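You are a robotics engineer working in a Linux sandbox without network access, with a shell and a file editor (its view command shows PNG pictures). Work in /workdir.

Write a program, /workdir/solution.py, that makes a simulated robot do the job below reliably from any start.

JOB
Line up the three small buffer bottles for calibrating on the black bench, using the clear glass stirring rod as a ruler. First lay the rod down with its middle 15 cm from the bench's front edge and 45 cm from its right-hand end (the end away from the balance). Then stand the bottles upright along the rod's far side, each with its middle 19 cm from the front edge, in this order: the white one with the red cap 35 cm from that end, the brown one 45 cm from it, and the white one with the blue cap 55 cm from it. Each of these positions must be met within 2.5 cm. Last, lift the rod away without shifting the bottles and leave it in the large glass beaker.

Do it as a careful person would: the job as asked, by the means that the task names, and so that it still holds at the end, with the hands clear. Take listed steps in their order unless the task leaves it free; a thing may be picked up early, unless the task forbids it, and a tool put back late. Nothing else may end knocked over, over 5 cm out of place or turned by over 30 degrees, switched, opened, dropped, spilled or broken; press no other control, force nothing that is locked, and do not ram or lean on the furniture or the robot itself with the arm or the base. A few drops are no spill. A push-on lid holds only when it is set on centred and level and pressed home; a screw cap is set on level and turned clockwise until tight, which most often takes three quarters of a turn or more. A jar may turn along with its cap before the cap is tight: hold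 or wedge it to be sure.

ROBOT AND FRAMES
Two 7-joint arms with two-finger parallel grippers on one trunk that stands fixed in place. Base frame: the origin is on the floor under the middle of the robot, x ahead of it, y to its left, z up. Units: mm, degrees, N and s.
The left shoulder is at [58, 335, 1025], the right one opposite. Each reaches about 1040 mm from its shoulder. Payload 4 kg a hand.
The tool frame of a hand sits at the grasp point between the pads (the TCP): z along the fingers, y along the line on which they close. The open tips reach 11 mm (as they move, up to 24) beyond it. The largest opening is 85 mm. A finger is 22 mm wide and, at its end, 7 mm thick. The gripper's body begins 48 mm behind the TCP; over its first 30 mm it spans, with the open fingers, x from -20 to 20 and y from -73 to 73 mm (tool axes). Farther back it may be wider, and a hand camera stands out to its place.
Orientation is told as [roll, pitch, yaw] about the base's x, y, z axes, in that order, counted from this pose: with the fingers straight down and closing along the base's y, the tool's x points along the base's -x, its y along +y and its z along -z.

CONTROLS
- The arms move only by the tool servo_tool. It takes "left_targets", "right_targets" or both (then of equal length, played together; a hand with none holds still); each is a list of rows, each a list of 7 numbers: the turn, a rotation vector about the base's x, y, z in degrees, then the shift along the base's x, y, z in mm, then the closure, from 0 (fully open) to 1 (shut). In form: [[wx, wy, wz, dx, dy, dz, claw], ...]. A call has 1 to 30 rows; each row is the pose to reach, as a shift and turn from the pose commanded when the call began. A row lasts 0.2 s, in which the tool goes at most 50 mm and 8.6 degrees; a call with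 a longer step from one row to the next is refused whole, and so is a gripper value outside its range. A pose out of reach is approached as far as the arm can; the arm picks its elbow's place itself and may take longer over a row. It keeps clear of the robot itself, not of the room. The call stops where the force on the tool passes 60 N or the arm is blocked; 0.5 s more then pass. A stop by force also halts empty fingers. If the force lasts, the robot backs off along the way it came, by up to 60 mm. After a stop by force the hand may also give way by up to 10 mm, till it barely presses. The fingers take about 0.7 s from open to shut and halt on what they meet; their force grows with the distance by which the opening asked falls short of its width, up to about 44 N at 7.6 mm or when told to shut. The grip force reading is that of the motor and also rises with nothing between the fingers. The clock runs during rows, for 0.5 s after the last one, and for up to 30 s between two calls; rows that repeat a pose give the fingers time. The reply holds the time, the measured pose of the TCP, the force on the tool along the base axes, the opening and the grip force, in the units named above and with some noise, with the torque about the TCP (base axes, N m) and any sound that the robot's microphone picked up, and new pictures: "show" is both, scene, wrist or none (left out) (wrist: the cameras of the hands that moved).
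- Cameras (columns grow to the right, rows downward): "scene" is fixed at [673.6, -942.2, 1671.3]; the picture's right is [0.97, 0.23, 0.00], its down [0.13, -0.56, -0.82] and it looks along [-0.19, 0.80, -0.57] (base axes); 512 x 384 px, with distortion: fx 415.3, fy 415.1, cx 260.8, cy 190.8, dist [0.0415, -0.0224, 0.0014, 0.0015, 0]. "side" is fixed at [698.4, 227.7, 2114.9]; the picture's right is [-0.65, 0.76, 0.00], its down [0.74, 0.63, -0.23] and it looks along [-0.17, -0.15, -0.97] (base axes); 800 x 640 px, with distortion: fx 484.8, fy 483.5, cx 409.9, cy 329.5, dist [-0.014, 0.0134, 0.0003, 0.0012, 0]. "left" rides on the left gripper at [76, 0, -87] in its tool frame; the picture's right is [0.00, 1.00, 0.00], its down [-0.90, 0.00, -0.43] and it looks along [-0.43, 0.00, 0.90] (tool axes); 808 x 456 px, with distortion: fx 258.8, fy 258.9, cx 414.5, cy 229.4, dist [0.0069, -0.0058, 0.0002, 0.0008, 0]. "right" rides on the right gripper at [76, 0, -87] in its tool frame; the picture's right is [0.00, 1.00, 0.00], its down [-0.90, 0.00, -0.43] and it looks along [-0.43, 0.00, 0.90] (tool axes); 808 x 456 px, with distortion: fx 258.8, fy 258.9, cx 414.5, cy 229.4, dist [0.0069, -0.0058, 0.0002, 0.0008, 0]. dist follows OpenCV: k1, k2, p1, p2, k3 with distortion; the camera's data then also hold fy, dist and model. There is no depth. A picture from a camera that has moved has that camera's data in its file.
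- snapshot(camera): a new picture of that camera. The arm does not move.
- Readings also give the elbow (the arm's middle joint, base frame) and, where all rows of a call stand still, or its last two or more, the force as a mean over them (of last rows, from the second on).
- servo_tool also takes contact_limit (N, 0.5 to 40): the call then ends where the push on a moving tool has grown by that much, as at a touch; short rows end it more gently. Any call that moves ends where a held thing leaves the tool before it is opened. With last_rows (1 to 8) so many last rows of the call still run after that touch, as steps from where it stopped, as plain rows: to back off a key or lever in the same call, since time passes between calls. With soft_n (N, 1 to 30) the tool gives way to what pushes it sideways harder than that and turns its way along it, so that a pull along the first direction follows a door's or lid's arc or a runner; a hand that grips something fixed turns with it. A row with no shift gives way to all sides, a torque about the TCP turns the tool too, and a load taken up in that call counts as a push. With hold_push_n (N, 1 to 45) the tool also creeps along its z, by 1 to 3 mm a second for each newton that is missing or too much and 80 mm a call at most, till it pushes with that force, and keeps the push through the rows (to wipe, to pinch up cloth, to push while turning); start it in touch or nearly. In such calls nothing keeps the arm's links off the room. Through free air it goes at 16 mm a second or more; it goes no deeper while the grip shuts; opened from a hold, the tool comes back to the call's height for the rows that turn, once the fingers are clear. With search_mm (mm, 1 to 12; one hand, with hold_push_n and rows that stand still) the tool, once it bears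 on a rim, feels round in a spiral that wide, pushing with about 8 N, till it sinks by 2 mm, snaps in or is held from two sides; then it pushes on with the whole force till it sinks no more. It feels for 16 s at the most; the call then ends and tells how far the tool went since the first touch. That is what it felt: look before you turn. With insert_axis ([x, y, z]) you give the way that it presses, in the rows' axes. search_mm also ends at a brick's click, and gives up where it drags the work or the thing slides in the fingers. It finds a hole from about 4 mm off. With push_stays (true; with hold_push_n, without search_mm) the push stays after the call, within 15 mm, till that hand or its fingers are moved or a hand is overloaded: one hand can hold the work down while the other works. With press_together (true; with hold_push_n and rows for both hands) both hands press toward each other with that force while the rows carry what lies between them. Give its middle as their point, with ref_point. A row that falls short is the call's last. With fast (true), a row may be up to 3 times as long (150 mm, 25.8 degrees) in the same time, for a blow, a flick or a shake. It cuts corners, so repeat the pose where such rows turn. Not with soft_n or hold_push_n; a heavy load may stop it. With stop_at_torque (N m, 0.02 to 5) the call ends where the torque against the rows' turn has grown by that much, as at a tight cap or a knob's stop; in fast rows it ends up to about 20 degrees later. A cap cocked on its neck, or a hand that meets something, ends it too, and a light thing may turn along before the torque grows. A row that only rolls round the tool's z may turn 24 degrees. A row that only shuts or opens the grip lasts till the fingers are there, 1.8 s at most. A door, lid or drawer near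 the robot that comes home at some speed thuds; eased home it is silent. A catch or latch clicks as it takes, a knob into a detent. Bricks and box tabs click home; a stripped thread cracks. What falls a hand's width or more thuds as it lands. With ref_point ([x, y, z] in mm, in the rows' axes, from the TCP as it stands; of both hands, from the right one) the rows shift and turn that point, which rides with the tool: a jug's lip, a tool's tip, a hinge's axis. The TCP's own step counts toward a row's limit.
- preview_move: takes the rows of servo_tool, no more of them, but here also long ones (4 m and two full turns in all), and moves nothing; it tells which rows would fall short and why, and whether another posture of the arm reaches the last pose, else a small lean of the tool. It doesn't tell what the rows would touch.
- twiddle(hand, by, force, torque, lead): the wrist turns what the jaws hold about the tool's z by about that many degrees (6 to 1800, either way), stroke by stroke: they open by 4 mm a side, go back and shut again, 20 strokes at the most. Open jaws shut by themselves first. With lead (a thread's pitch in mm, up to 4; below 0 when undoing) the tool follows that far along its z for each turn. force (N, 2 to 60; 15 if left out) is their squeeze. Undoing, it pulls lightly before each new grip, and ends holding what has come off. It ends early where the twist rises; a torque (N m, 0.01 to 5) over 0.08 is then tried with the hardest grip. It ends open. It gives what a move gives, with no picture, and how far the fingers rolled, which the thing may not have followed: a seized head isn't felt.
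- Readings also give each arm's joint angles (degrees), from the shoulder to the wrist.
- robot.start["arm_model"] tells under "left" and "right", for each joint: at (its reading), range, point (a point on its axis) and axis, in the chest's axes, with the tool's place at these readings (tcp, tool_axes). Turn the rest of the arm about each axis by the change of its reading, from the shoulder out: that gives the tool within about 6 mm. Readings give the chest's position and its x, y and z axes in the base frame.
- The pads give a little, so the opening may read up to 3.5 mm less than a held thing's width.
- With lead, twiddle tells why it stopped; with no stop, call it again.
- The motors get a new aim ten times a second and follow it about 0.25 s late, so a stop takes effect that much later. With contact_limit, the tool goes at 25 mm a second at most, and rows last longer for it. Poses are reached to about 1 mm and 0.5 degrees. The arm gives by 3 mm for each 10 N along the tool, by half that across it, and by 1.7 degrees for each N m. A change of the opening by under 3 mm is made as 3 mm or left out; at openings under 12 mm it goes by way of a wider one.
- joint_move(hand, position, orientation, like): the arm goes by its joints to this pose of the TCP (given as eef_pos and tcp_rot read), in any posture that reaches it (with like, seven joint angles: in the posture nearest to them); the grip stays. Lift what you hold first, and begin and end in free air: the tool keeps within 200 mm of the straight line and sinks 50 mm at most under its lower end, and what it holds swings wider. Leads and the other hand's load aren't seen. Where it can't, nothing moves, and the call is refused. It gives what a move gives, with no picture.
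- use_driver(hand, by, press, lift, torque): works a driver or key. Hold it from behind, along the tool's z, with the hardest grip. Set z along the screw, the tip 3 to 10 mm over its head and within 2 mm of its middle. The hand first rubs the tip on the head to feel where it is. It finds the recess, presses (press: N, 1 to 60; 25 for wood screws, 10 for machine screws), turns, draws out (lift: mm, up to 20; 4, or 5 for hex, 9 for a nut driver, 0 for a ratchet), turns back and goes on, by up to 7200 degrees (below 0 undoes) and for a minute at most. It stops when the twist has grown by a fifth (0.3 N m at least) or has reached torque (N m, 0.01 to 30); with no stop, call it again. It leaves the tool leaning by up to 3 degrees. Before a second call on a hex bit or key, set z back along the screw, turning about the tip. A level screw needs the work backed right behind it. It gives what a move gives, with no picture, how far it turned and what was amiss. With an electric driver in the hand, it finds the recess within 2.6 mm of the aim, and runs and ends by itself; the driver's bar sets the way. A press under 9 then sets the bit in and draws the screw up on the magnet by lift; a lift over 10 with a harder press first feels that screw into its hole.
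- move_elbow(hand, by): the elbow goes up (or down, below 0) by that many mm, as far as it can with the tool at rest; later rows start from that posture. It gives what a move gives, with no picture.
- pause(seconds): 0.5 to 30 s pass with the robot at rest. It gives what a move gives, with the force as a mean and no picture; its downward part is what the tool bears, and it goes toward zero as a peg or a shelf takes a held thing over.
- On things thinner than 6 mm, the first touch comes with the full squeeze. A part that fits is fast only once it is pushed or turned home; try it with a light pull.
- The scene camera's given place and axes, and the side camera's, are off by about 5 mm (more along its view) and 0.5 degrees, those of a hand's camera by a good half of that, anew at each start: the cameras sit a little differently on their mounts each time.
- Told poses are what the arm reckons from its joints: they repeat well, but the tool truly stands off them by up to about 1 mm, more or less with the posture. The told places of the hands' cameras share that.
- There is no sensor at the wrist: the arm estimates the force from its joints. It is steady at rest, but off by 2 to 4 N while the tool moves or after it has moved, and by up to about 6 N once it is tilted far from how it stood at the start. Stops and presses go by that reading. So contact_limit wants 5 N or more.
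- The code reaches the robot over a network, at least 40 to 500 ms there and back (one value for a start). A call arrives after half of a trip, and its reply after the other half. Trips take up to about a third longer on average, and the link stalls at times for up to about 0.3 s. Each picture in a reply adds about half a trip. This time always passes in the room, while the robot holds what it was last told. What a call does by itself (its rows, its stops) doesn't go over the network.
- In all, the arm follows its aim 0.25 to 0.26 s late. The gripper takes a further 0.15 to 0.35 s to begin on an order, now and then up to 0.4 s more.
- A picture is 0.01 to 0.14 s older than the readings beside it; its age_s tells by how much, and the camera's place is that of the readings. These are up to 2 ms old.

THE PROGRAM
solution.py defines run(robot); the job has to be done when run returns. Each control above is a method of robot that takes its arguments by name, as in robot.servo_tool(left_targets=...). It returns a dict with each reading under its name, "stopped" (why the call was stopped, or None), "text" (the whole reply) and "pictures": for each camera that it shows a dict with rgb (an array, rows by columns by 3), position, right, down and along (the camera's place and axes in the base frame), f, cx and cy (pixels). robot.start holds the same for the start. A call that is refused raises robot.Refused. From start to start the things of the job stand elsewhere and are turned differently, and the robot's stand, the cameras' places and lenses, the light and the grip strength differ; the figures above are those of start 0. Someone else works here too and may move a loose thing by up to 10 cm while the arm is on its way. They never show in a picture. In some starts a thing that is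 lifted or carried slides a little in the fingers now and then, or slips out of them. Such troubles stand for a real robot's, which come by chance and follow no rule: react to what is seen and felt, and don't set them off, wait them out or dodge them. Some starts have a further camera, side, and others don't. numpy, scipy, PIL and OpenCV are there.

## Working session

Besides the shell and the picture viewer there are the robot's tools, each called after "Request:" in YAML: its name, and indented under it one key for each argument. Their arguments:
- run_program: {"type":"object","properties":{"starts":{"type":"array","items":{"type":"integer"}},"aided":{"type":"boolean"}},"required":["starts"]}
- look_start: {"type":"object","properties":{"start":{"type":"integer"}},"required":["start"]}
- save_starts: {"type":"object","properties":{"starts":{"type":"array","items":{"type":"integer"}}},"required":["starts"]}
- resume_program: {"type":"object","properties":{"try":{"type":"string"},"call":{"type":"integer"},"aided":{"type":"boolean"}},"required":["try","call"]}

Start 0 reads:
clock: 0.0
left_eef_pos: [408.1, 212.8, 1172.5]
left_tcp_rot: [0.0, -0.1, 0.1]
left_force: [0.0, 0.0, 0.0]
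left_torque: [0.0, 0.0, 0.0]
left_finger_gap: 85.3
left_gripper_force: 0.1
left_joint angles: [-26.7, 15.1, -62.0, 73.8, 13.5, 98.7, 147.6]
left_elbow: [149.1, 385.0, 1433.0]
right_eef_pos: [316.0, -569.5, 1172.5]
right_tcp_rot: [-0.1, -0.1, -0.1]
right_force: [0.0, 0.0, 0.0]
right_torque: [0.0, 0.0, 0.0]
right_finger_gap: 85.3
right_gripper_force: 0.1
right_joint angles: [-27.3, 4.9, 18.2, 78.4, -1.6, 96.9, -134.9]
right_elbow: [90.9, -351.9, 1444.1]
chest position: [0.1, 0.1, 1024.7]
chest axes: [[1.0, 0.0, 0.0], [0.0, 1.0, 0.0], [0.0, 0.0, 1.0]]
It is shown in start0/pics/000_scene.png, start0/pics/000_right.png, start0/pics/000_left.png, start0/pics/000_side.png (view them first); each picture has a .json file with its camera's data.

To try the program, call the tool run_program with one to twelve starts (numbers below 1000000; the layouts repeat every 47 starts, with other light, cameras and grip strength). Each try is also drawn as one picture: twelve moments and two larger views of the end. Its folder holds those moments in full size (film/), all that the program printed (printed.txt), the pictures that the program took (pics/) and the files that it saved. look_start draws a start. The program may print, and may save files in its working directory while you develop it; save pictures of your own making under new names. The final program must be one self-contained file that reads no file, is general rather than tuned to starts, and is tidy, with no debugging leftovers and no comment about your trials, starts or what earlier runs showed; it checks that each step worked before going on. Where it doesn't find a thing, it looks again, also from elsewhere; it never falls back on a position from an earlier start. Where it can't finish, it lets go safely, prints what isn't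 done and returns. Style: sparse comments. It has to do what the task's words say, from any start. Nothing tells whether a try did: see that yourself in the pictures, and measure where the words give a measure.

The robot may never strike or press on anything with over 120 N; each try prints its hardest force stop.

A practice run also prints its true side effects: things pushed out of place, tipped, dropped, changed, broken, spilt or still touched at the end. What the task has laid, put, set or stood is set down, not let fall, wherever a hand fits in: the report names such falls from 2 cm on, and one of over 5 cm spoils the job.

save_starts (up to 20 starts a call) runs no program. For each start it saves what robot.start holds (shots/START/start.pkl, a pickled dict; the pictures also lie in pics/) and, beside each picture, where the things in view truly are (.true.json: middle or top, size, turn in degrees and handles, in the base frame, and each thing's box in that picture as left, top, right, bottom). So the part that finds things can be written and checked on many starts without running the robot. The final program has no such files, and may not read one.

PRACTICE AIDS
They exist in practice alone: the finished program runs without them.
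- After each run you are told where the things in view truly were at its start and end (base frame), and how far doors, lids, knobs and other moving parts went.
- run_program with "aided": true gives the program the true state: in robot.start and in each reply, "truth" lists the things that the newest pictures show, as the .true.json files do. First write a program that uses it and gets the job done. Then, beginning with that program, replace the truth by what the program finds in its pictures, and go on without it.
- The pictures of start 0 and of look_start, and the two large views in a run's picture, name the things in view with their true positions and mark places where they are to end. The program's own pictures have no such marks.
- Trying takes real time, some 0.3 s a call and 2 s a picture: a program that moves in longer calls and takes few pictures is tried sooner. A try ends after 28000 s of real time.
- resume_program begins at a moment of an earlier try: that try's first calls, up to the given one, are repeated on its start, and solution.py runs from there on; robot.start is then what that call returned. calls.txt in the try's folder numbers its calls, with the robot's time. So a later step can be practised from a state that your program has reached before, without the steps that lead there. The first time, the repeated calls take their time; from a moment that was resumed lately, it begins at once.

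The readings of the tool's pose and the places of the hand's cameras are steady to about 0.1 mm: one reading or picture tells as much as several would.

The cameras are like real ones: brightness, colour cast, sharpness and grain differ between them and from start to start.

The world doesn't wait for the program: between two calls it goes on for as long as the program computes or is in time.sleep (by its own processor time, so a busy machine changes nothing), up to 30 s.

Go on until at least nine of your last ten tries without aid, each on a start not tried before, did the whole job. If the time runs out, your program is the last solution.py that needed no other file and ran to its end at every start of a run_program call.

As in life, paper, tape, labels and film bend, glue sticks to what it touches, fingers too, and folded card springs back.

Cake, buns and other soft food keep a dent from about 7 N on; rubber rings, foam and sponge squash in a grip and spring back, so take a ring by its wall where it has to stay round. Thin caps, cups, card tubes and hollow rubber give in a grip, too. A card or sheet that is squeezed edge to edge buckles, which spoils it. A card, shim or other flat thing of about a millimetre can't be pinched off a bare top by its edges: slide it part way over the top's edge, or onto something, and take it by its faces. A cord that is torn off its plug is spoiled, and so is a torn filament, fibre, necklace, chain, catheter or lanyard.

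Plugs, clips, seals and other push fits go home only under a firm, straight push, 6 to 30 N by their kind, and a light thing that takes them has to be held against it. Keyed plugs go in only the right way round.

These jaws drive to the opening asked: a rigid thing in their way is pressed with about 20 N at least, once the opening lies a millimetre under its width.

```bash
cd /workdir; ls -laR . | head -50; cat start0/pics/*.json; nproc; free -g; python3 -c "import cv2, scipy, numpy; print(cv2.__version__, scipy.__version__, numpy.__version__)"; pip list 2>/dev/null
```

```text
.:
total 16
drwxr-xr-x  4 agent agent 4096 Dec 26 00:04 .
drwxr-xr-x 22 root  root  4096 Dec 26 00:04 ..
drwxr-xr-x  2 agent agent 4096 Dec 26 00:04 pics
drwxr-xr-x  3 agent agent 4096 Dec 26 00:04 start0

./pics:
total 8
drwxr-xr-x 2 agent agent 4096 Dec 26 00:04 .
drwxr-xr-x 4 agent agent 4096 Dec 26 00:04 ..

./start0:
total 12
drwxr-xr-x 3 agent agent 4096 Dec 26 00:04 .
drwxr-xr-x 4 agent agent 4096 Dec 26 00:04 ..
drwxr-xr-x 2 agent agent 4096 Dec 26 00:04 pics

./start0/pics:
total 2016
drwxr-xr-x 2 agent agent   4096 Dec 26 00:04 .
drwxr-xr-x 3 agent agent   4096 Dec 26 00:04 ..
-rw-r--r-- 1 agent agent    271 Jan  1  1970 000_left.json
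-rw-r--r-- 1 agent agent 481943 Jan  1  1970 000_left.png
-rw-r--r-- 1 agent agent    272 Jan  1  1970 000_right.json
-rw-r--r-- 1 agent agent 497024 Jan  1  1970 000_right.png
-rw-r--r-- 1 agent agent    273 Jan  1  1970 000_scene.json
-rw-r--r-- 1 agent agent 313402 Jan  1  1970 000_scene.png
-rw-r--r-- 1 agent agent    271 Jan  1  1970 000_side.json
-rw-r--r-- 1 agent agent 738549 Jan  1  1970 000_side.png
{"position": [331.9, 213.3, 1260.0], "right": [-0.0007, 1.0, -0.0012], "down": [0.9019, 0.0011, 0.432], "along": [0.432, -0.0008, -0.9019], "f": 258.8, "cx": 414.5, "cy": 229.4, "fy": 258.9, "dist": [0.0069, -0.0058, 0.0002, 0.0008, 0], "model": "radial", "age_s": 0.041}{"position": [240.0, -568.9, 1259.0], "right": [0.0021, 1.0, -0.002], "down": [0.9019, -0.001, 0.4319], "along": [0.4319, -0.0028, -0.9019], "f": 258.8, "cx": 414.5, "cy": 229.4, "fy": 258.9, "dist": [0.0069, -0.0058, 0.0002, 0.0008, 0], "model": "radial", "age_s": 0.031}{"position": [673.6, -942.2, 1671.3], "right": [0.9735, 0.2289, 0.0], "down": [0.1306, -0.5553, -0.8213], "along": [-0.188, 0.7995, -0.5705], "f": 415.3, "cx": 260.8, "cy": 190.8, "fy": 415.1, "dist": [0.0415, -0.0224, 0.0014, 0.0015, 0], "model": "radial", "age_s": 0.033}{"position": [698.4, 227.7, 2114.9], "right": [-0.6514, 0.7587, 0.0], "down": [0.7389, 0.6344, -0.2272], "along": [-0.1724, -0.148, -0.9739], "f": 484.8, "cx": 409.9, "cy": 329.5, "fy": 483.5, "dist": [-0.014, 0.0134, 0.0003, 0.0012, 0], "model": "radial", "age_s": 0.02}2
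               total        used        free      shared  buff/cache   available
Mem:               3           0           3           0           0           3
Swap:              0           0           0
4.12.0 1.16.1 2.3.5
```

View /workdir/start0/pics/000_scene.png

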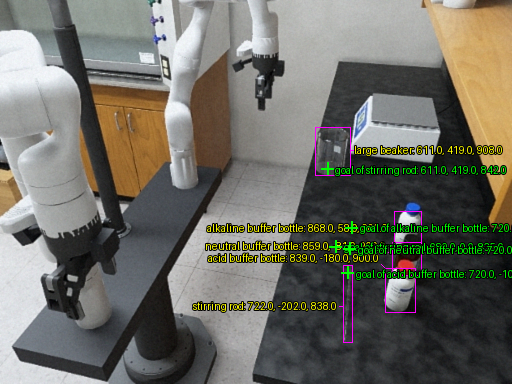

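View /workdir/start0/pics/000_side.png

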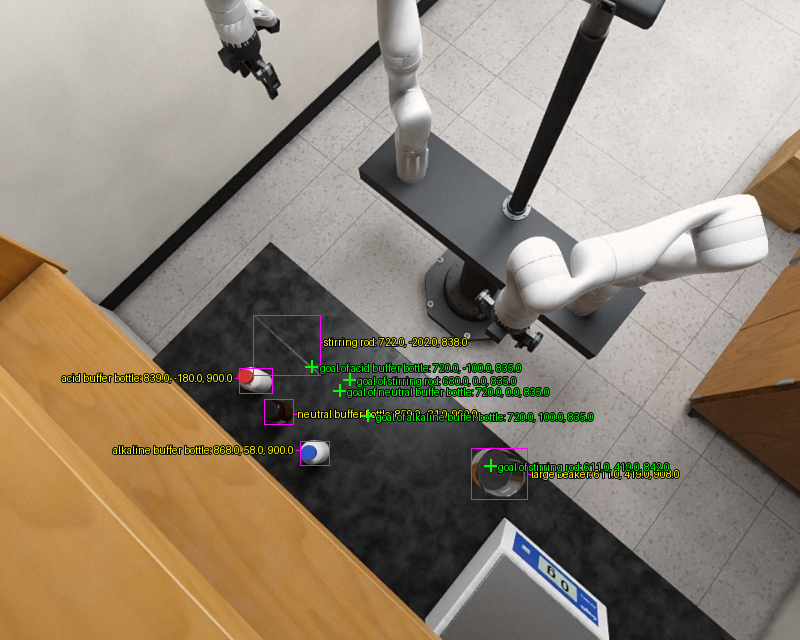

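View /workdir/start0/pics/000_left.png

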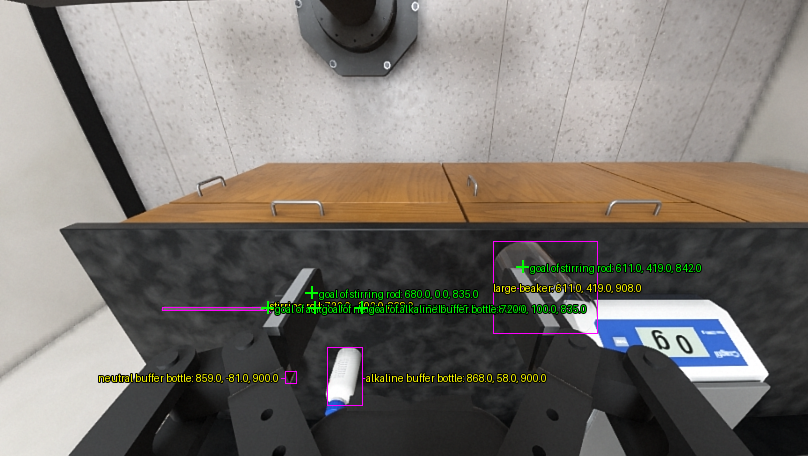

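View /workdir/start0/pics/000_right.png

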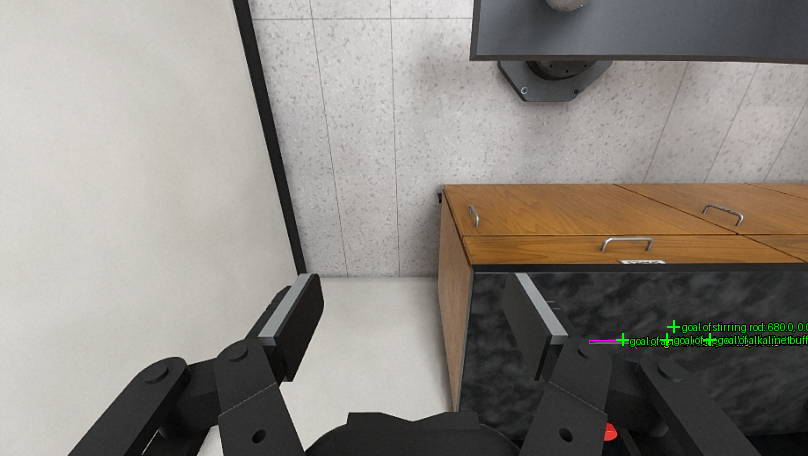

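Request:
save_starts:
  starts: [0,1,2,3,4,5,6,7,8,9,10,11,12,13,14,15,16,17,18,19]

```text
shots/0: start.pkl, pics/000_scene.true.json, pics/000_right.true.json, pics/000_left.true.json, pics/000_side.true.json
shots/1: start.pkl, pics/000_scene.true.json, pics/000_right.true.json, pics/000_left.true.json, pics/000_side.true.json
shots/2: start.pkl, pics/000_scene.true.json, pics/000_right.true.json, pics/000_left.true.json, pics/000_side.true.json
shots/3: start.pkl, pics/000_scene.true.json, pics/000_right.true.json, pics/000_left.true.json, pics/000_side.true.json
shots/4: start.pkl, pics/000_scene.true.json, pics/000_right.true.json, pics/000_left.true.json, pics/000_side.true.json
shots/5: start.pkl, pics/000_scene.true.json, pics/000_right.true.json, pics/000_left.true.json, pics/000_side.true.json
shots/6: start.pkl, pics/000_scene.true.json, pics/000_right.true.json, pics/000_left.true.json, pics/000_side.true.json
shots/7: start.pkl, pics/000_scene.true.json, pics/000_right.true.json, pics/000_left.true.json, pics/000_side.true.json
shots/8: start.pkl, pics/000_scene.true.json, pics/000_right.true.json, pics/000_left.true.json, pics/000_side.true.json
shots/9: start.pkl, pics/000_scene.true.json, pics/000_right.true.json, pics/000_left.true.json, pics/000_side.true.json
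shots/10: start.pkl, pics/000_scene.true.json, pics/000_right.true.json, pics/000_left.true.json, pics/000_side.true.json
shots/11: start.pkl, pics/000_scene.true.json, pics/000_right.true.json, pics/000_left.true.json, pics/000_side.true.json
shots/12: start.pkl, pics/000_scene.true.json, pics/000_right.true.json, pics/000_left.true.json, pics/000_side.true.json
shots/13: start.pkl, pics/000_scene.true.json, pics/000_right.true.json, pics/000_left.true.json, pics/000_side.true.json
shots/14: start.pkl, pics/000_scene.true.json, pics/000_right.true.json, pics/000_left.true.json, pics/000_side.true.json
shots/15: start.pkl, pics/000_scene.true.json, pics/000_right.true.json, pics/000_left.true.json, pics/000_side.true.json
shots/16: start.pkl, pics/000_scene.true.json, pics/000_right.true.json, pics/000_left.true.json, pics/000_side.true.json
shots/17: start.pkl, pics/000_scene.true.json, pics/000_right.true.json, pics/000_left.true.json, pics/000_side.true.json
shots/18: start.pkl, pics/000_scene.true.json, pics/000_right.true.json, pics/000_left.true.json, pics/000_side.true.json
shots/19: start.pkl, pics/000_scene.true.json, pics/000_right.true.json, pics/000_left.true.json, pics/000_side.true.json
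```

```bash
cd /workdir; ls -R shots/0; cat shots/0/pics/*.true.json; python3 -c "
import pickle
s=pickle.load(open('shots/0/start.pkl','rb'))
for k,v in s.items():
    if k=='pictures':
        for c,p in v.items(): print(c,{a:(b if a!='rgb' else b.shape) for a,b in p.items()})
    else: print(k,':',v)
"
```

```text
shots/0:
pics
start.pkl

shots/0/pics:
000_left.json
000_left.png
000_left.true.json
000_right.json
000_right.png
000_right.true.json
000_scene.json
000_scene.png
000_scene.true.json
000_side.json
000_side.png
000_side.true.json
{"time_s": 0.0, "things": [{"name": "stirring rod", "centre": [722.0, -202.0, 838.0], "size": [250.0, 7.0, 7.0], "yaw": 90.0, "tilt": 0, "foot_top_z": [835.0, 842.0], "box": [162, 307, 266, 310]}, {"name": "balance bench top", "top": [760.0, 50.0, 835.0], "size": [360.0, 800.0], "yaw": 0.0}, {"name": "acid buffer bottle", "centre": [839.0, -180.0, 900.0], "size": [56.0, 56.0, 130.0], "yaw": -29.0, "tilt": 0, "foot_top_z": [835.0, 964.0]}, {"name": "neutral buffer bottle", "centre": [859.0, -81.0, 900.0], "size": [56.0, 56.0, 130.0], "yaw": 76.0, "tilt": 0, "foot_top_z": [835.0, 964.0], "box": [285, 371, 296, 383]}, {"name": "alkaline buffer bottle", "centre": [868.0, 58.0, 900.0], "size": [56.0, 56.0, 130.0], "yaw": -17.0, "tilt": 0, "foot_top_z": [835.0, 964.0], "box": [327, 347, 362, 405]}, {"name": "large beaker", "centre": [611.0, 419.0, 908.0], "size": [112.0, 112.0, 146.0], "yaw": 176.0, "tilt": 0, "foot_top_z": [835.0, 981.0], "box": [493, 241, 597, 333]}]}{"time_s": 0.0, "things": [{"name": "stirring rod", "centre": [722.0, -202.0, 838.0], "size": [250.0, 7.0, 7.0], "yaw": 90.0, "tilt": 0, "foot_top_z": [835.0, 842.0], "box": [589, 340, 632, 343]}, {"name": "balance bench top", "top": [760.0, 50.0, 835.0], "size": [360.0, 800.0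], "yaw": 0.0}, {"name": "acid buffer bottle", "centre": [839.0, -180.0, 900.0], "size": [56.0, 56.0, 130.0], "yaw": -29.0, "tilt": 0, "foot_top_z": [835.0, 964.0]}, {"name": "neutral buffer bottle", "centre": [859.0, -81.0, 900.0], "size": [56.0, 56.0, 130.0], "yaw": 76.0, "tilt": 0, "foot_top_z": [835.0, 964.0]}, {"name": "alkaline buffer bottle", "centre": [868.0, 58.0, 900.0], "size": [56.0, 56.0, 130.0], "yaw": -17.0, "tilt": 0, "foot_top_z": [835.0, 964.0]}, {"name": "large beaker", "centre": [611.0, 419.0, 908.0], "size": [112.0, 112.0, 146.0], "yaw": 176.0, "tilt": 0, "foot_top_z": [835.0, 981.0]}]}{"time_s": 0.0, "things": [{"name": "stirring rod", "centre": [722.0, -202.0, 838.0], "size": [250.0, 7.0, 7.0], "yaw": 90.0, "tilt": 0, "foot_top_z": [835.0, 842.0], "box": [343, 265, 352, 342]}, {"name": "balance bench top", "top": [760.0, 50.0, 835.0], "size": [360.0, 800.0], "yaw": 0.0}, {"name": "acid buffer bottle", "centre": [839.0, -180.0, 900.0], "size": [56.0, 56.0, 130.0], "yaw": -29.0, "tilt": 0, "foot_top_z": [835.0, 964.0], "box": [385, 268, 415, 312]}, {"name": "neutral buffer bottle", "centre": [859.0, -81.0, 900.0], "size": [56.0, 56.0, 130.0], "yaw": 76.0, "tilt": 0, "foot_top_z": [835.0, 964.0], "box": [392, 242, 421, 275]}, {"name": "alkaline buffer bottle", "centre": [868.0, 58.0, 900.0], "size": [56.0, 56.0, 130.0], "yaw": -17.0, "tilt": 0, "foot_top_z": [835.0, 964.0], "box": [394, 211, 421, 246]}, {"name": "large beaker", "centre": [611.0, 419.0, 908.0], "size": [112.0, 112.0, 146.0], "yaw": 176.0, "tilt": 0, "foot_top_z": [835.0, 981.0], "box": [315, 127, 350, 175]}]}{"time_s": 0.0, "things": [{"name": "stirring rod", "centre": [722.0, -202.0, 838.0], "size": [250.0, 7.0, 7.0], "yaw": 90.0, "tilt": 0, "foot_top_z": [835.0, 842.0], "box": [253,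 315, 320, 375]}, {"name": "balance bench top", "top": [760.0, 50.0, 835.0], "size": [360.0, 800.0], "yaw": 0.0}, {"name": "acid buffer bottle", "centre": [839.0, -180.0, 900.0], "size": [56.0, 56.0, 130.0], "yaw": -29.0, "tilt": 0, "foot_top_z": [835.0, 964.0], "box": [239, 368, 272, 393]}, {"name": "neutral buffer bottle", "centre": [859.0, -81.0, 900.0], "size": [56.0, 56.0, 130.0], "yaw": 76.0, "tilt": 0, "foot_top_z": [835.0, 964.0], "box": [264, 399, 293, 424]}, {"name": "alkaline buffer bottle", "centre": [868.0, 58.0, 900.0], "size": [56.0, 56.0, 130.0], "yaw": -17.0, "tilt": 0, "foot_top_z": [835.0, 964.0], "box": [300, 441, 329, 465]}, {"name": "large beaker", "centre": [611.0, 419.0, 908.0], "size": [112.0, 112.0, 146.0], "yaw": 176.0, "tilt": 0, "foot_top_z": [835.0, 981.0], "box": [471, 448, 527, 499]}]}stopped : None
text : clock: 0.0
left_eef_pos: [408.1, 212.8, 1172.5]
left_tcp_rot: [0.0, -0.1, 0.1]
left_force: [0.0, 0.0, 0.0]
left_torque: [0.0, 0.0, 0.0]
left_finger_gap: 85.3
left_gripper_force: 0.1
left_joint angles: [-26.7, 15.1, -62.0, 73.8, 13.5, 98.7, 147.6]
left_elbow: [149.1, 385.0, 1433.0]
right_eef_pos: [316.0, -569.5, 1172.5]
right_tcp_rot: [-0.1, -0.1, -0.1]
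right_force: [0.0, 0.0, 0.0]
right_torque: [0.0, 0.0, 0.0]
right_finger_gap: 85.3
right_gripper_force: 0.1
right_joint angles: [-27.3, 4.9, 18.2, 78.4, -1.6, 96.9, -134.9]
right_elbow: [90.9, -351.9, 1444.1]
chest position: [0.1, 0.1, 1024.7]
chest axes: [[1.0, 0.0, 0.0], [0.0, 1.0, 0.0], [0.0, 0.0, 1.0]]
clock : 0.0
left_eef_pos : [408.1, 212.8, 1172.5]
left_tcp_rot : [0.0, -0.1, 0.1]
left_force : [0.0, 0.0, 0.0]
left_torque : [0.0, 0.0, 0.0]
left_finger_gap : 85.3
left_gripper_force : 0.1
left_joint angles : [-26.7, 15.1, -62.0, 73.8, 13.5, 98.7, 147.6]
left_elbow : [149.1, 385.0, 1433.0]
right_eef_pos : [316.0, -569.5, 1172.5]
right_tcp_rot : [-0.1, -0.1, -0.1]
right_force : [0.0, 0.0, 0.0]
right_torque : [0.0, 0.0, 0.0]
right_finger_gap : 85.3
right_gripper_force : 0.1
right_joint angles : [-27.3, 4.9, 18.2, 78.4, -1.6, 96.9, -134.9]
right_elbow : [90.9, -351.9, 1444.1]
chest position : [0.1, 0.1, 1024.7]
chest axes : [[1.0, 0.0, 0.0], [0.0, 1.0, 0.0], [0.0, 0.0, 1.0]]
scene {'position': array([ 673.6, -942.2, 1671.3]), 'right': array([0.9735, 0.2289, 0.    ]), 'down': array([ 0.1306, -0.5553, -0.8213]), 'along': array([-0.188 ,  0.7995, -0.5705]), 'f': 415.3, 'cx': 260.8, 'cy': 190.8, 'fy': 415.1, 'dist': array([ 0.0415, -0.0224,  0.0014,  0.0015,  0.    ]), 'model': 'radial', 'age_s': 0.033, 'rgb': (384, 512, 3)}
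right {'position': array([ 240. , -568.9, 1259. ]), 'right': array([ 0.0021,  1.    , -0.002 ]), 'down': array([ 0.9019, -0.001 ,  0.4319]), 'along': array([ 0.4319, -0.0028, -0.9019]), 'f': 258.8, 'cx': 414.5, 'cy': 229.4, 'fy': 258.9, 'dist': array([ 0.0069, -0.0058,  0.0002,  0.0008,  0.    ]), 'model': 'radial', 'age_s': 0.031, 'rgb': (456, 808, 3)}
left {'position': array([ 331.9,  213.3, 1260. ]), 'right': array([-7.0e-04,  1.0e+00, -1.2e-03]), 'down': array([0.9019, 0.0011, 0.432 ]), 'along': array([ 4.320e-01, -8.000e-04, -9.019e-01]), 'f': 258.8, 'cx': 414.5, 'cy': 229.4, 'fy': 258.9, 'dist': array([ 0.0069, -0.0058,  0.0002,  0.0008,  0.    ]), 'model': 'radial', 'age_s': 0.041, 'rgb': (456, 808, 3)}
side {'position': array([ 698.4,  227.7, 2114.9]), 'right': array([-0.6514,  0.7587,  0.    ]), 'down': array([ 0.7389,  0.6344, -0.2272]), 'along': array([-0.1724, -0.148 , -0.9739]), 'f': 484.8, 'cx': 409.9, 'cy': 329.5, 'fy': 483.5, 'dist': array([-0.014 ,  0.0134,  0.0003,  0.0012,  0.    ]), 'model': 'radial', 'age_s': 0.02, 'rgb': (640, 800, 3)}
arm_model : {'left': {'at': [-26.73, 15.08, -62.04, 73.77, 13.49, 98.69, 147.57], 'range': [[-175.0, 175.0], [-126.0, 126.0], [-175.0, 175.0], [2.0, 145.0], [-175.0, 175.0], [-117.0, 117.0], [-175.0, 175.0]], 'point': [[60.0, 330.0, -128.4], [57.6, 334.8, 0.0], [103.6, 365.1, 203.1], [149.0, 384.6, 407.7], [319.5, 269.2, 441.0], [407.8, 213.0, 457.2], [408.0, 212.8, 289.8]], 'axis': [[0.0, 0.0, -1.0], [-0.4498, 0.8931, 0.0], [0.2324, 0.1171, 0.9655], [0.5508, 0.8023, -0.2299], [0.8346, -0.5292, 0.1528], [0.5354, 0.8446, 0.0008], [0.0019, -0.0003, -1.0]], 'slides': [False, False, False, False, False, False, False], 'tcp': [408.2, 212.8, 147.7], 'tool_axes': [[-1.0, -0.001, -0.0019], [-0.001, 1.0, -0.0003], [0.0019, -0.0003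, -1.0]]}, 'right': {'at': [-27.3, 4.88, 18.18, 78.36, -1.55, 96.87, -134.86], 'range': [[-175.0, 175.0], [-126.0, 126.0], [-175.0, 175.0], [2.0, 145.0], [-175.0, 175.0], [-117.0, 117.0], [-175.0, 175.0]], 'point': [[60.0, -330.0, -128.4], [57.5, -334.8, 0.0], [70.5, -348.7, 209.6], [91.0, -352.4, 419.1], [241.2, -494.8, 444.3], [315.4, -569.3, 457.2], [315.8, -569.4, 289.7]], 'axis': [[0.0, 0.0, 1.0], [0.4586, 0.8886, 0.0], [-0.0756, 0.039, -0.9964], [0.712, 0.7017, -0.0266], [-0.699, 0.7047, -0.1218], [0.7099, 0.7043, 0.0003], [-0.0018, 0.0013, 1.0]], 'slides': [False, False, False, False, False, False, False], 'tcp': [316.0, -569.6, 147.7], 'tool_axes': [[-1.0, 0.0016, -0.0018], [0.0016, 1.0, -0.0013], [0.0018, -0.0013, -1.0]]}}
```

Request:
save_starts:
  starts: [20,21,22,23,24,25,26,27,28,29,30,31,32,33,34,35,36,37,38,39]

```text
shots/20: start.pkl, pics/000_scene.true.json, pics/000_right.true.json, pics/000_left.true.json, pics/000_side.true.json
shots/21: start.pkl, pics/000_scene.true.json, pics/000_right.true.json, pics/000_left.true.json, pics/000_side.true.json
shots/22: start.pkl, pics/000_scene.true.json, pics/000_right.true.json, pics/000_left.true.json, pics/000_side.true.json
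shots/23: start.pkl, pics/000_scene.true.json, pics/000_right.true.json, pics/000_left.true.json, pics/000_side.true.json
shots/24: start.pkl, pics/000_scene.true.json, pics/000_right.true.json, pics/000_left.true.json, pics/000_side.true.json
shots/25: start.pkl, pics/000_scene.true.json, pics/000_right.true.json, pics/000_left.true.json, pics/000_side.true.json
shots/26: start.pkl, pics/000_scene.true.json, pics/000_right.true.json, pics/000_left.true.json, pics/000_side.true.json
shots/27: start.pkl, pics/000_scene.true.json, pics/000_right.true.json, pics/000_left.true.json, pics/000_side.true.json
shots/28: start.pkl, pics/000_scene.true.json, pics/000_right.true.json, pics/000_left.true.json, pics/000_side.true.json
shots/29: start.pkl, pics/000_scene.true.json, pics/000_right.true.json, pics/000_left.true.json, pics/000_side.true.json
shots/30: start.pkl, pics/000_scene.true.json, pics/000_right.true.json, pics/000_left.true.json, pics/000_side.true.json
shots/31: start.pkl, pics/000_scene.true.json, pics/000_right.true.json, pics/000_left.true.json, pics/000_side.true.json
shots/32: start.pkl, pics/000_scene.true.json, pics/000_right.true.json, pics/000_left.true.json, pics/000_side.true.json
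shots/33: start.pkl, pics/000_scene.true.json, pics/000_right.true.json, pics/000_left.true.json, pics/000_side.true.json
shots/34: start.pkl, pics/000_scene.true.json, pics/000_right.true.json, pics/000_left.true.json, pics/000_side.true.json
shots/35: start.pkl, pics/000_scene.true.json, pics/000_right.true.json, pics/000_left.true.json, pics/000_side.true.json
shots/36: start.pkl, pics/000_scene.true.json, pics/000_right.true.json, pics/000_left.true.json, pics/000_side.true.json
shots/37: start.pkl, pics/000_scene.true.json, pics/000_right.true.json, pics/000_left.true.json, pics/000_side.true.json
shots/38: start.pkl, pics/000_scene.true.json, pics/000_right.true.json, pics/000_left.true.json, pics/000_side.true.json
shots/39: start.pkl, pics/000_scene.true.json, pics/000_right.true.json, pics/000_left.true.json, pics/000_side.true.json
```

Request:
save_starts:
  starts: [40,41,42,43,44,45,46]

```text
shots/40: start.pkl, pics/000_scene.true.json, pics/000_right.true.json, pics/000_left.true.json, pics/000_side.true.json
shots/41: start.pkl, pics/000_scene.true.json, pics/000_right.true.json, pics/000_left.true.json, pics/000_side.true.json
shots/42: start.pkl, pics/000_scene.true.json, pics/000_right.true.json, pics/000_left.true.json, pics/000_side.true.json
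shots/43: start.pkl, pics/000_scene.true.json, pics/000_right.true.json, pics/000_left.true.json, pics/000_side.true.json
shots/44: start.pkl, pics/000_scene.true.json, pics/000_right.true.json, pics/000_left.true.json, pics/000_side.true.json
shots/45: start.pkl, pics/000_scene.true.json, pics/000_right.true.json, pics/000_left.true.json, pics/000_side.true.json
shots/46: start.pkl, pics/000_scene.true.json, pics/000_right.true.json, pics/000_left.true.json, pics/000_side.true.json
```

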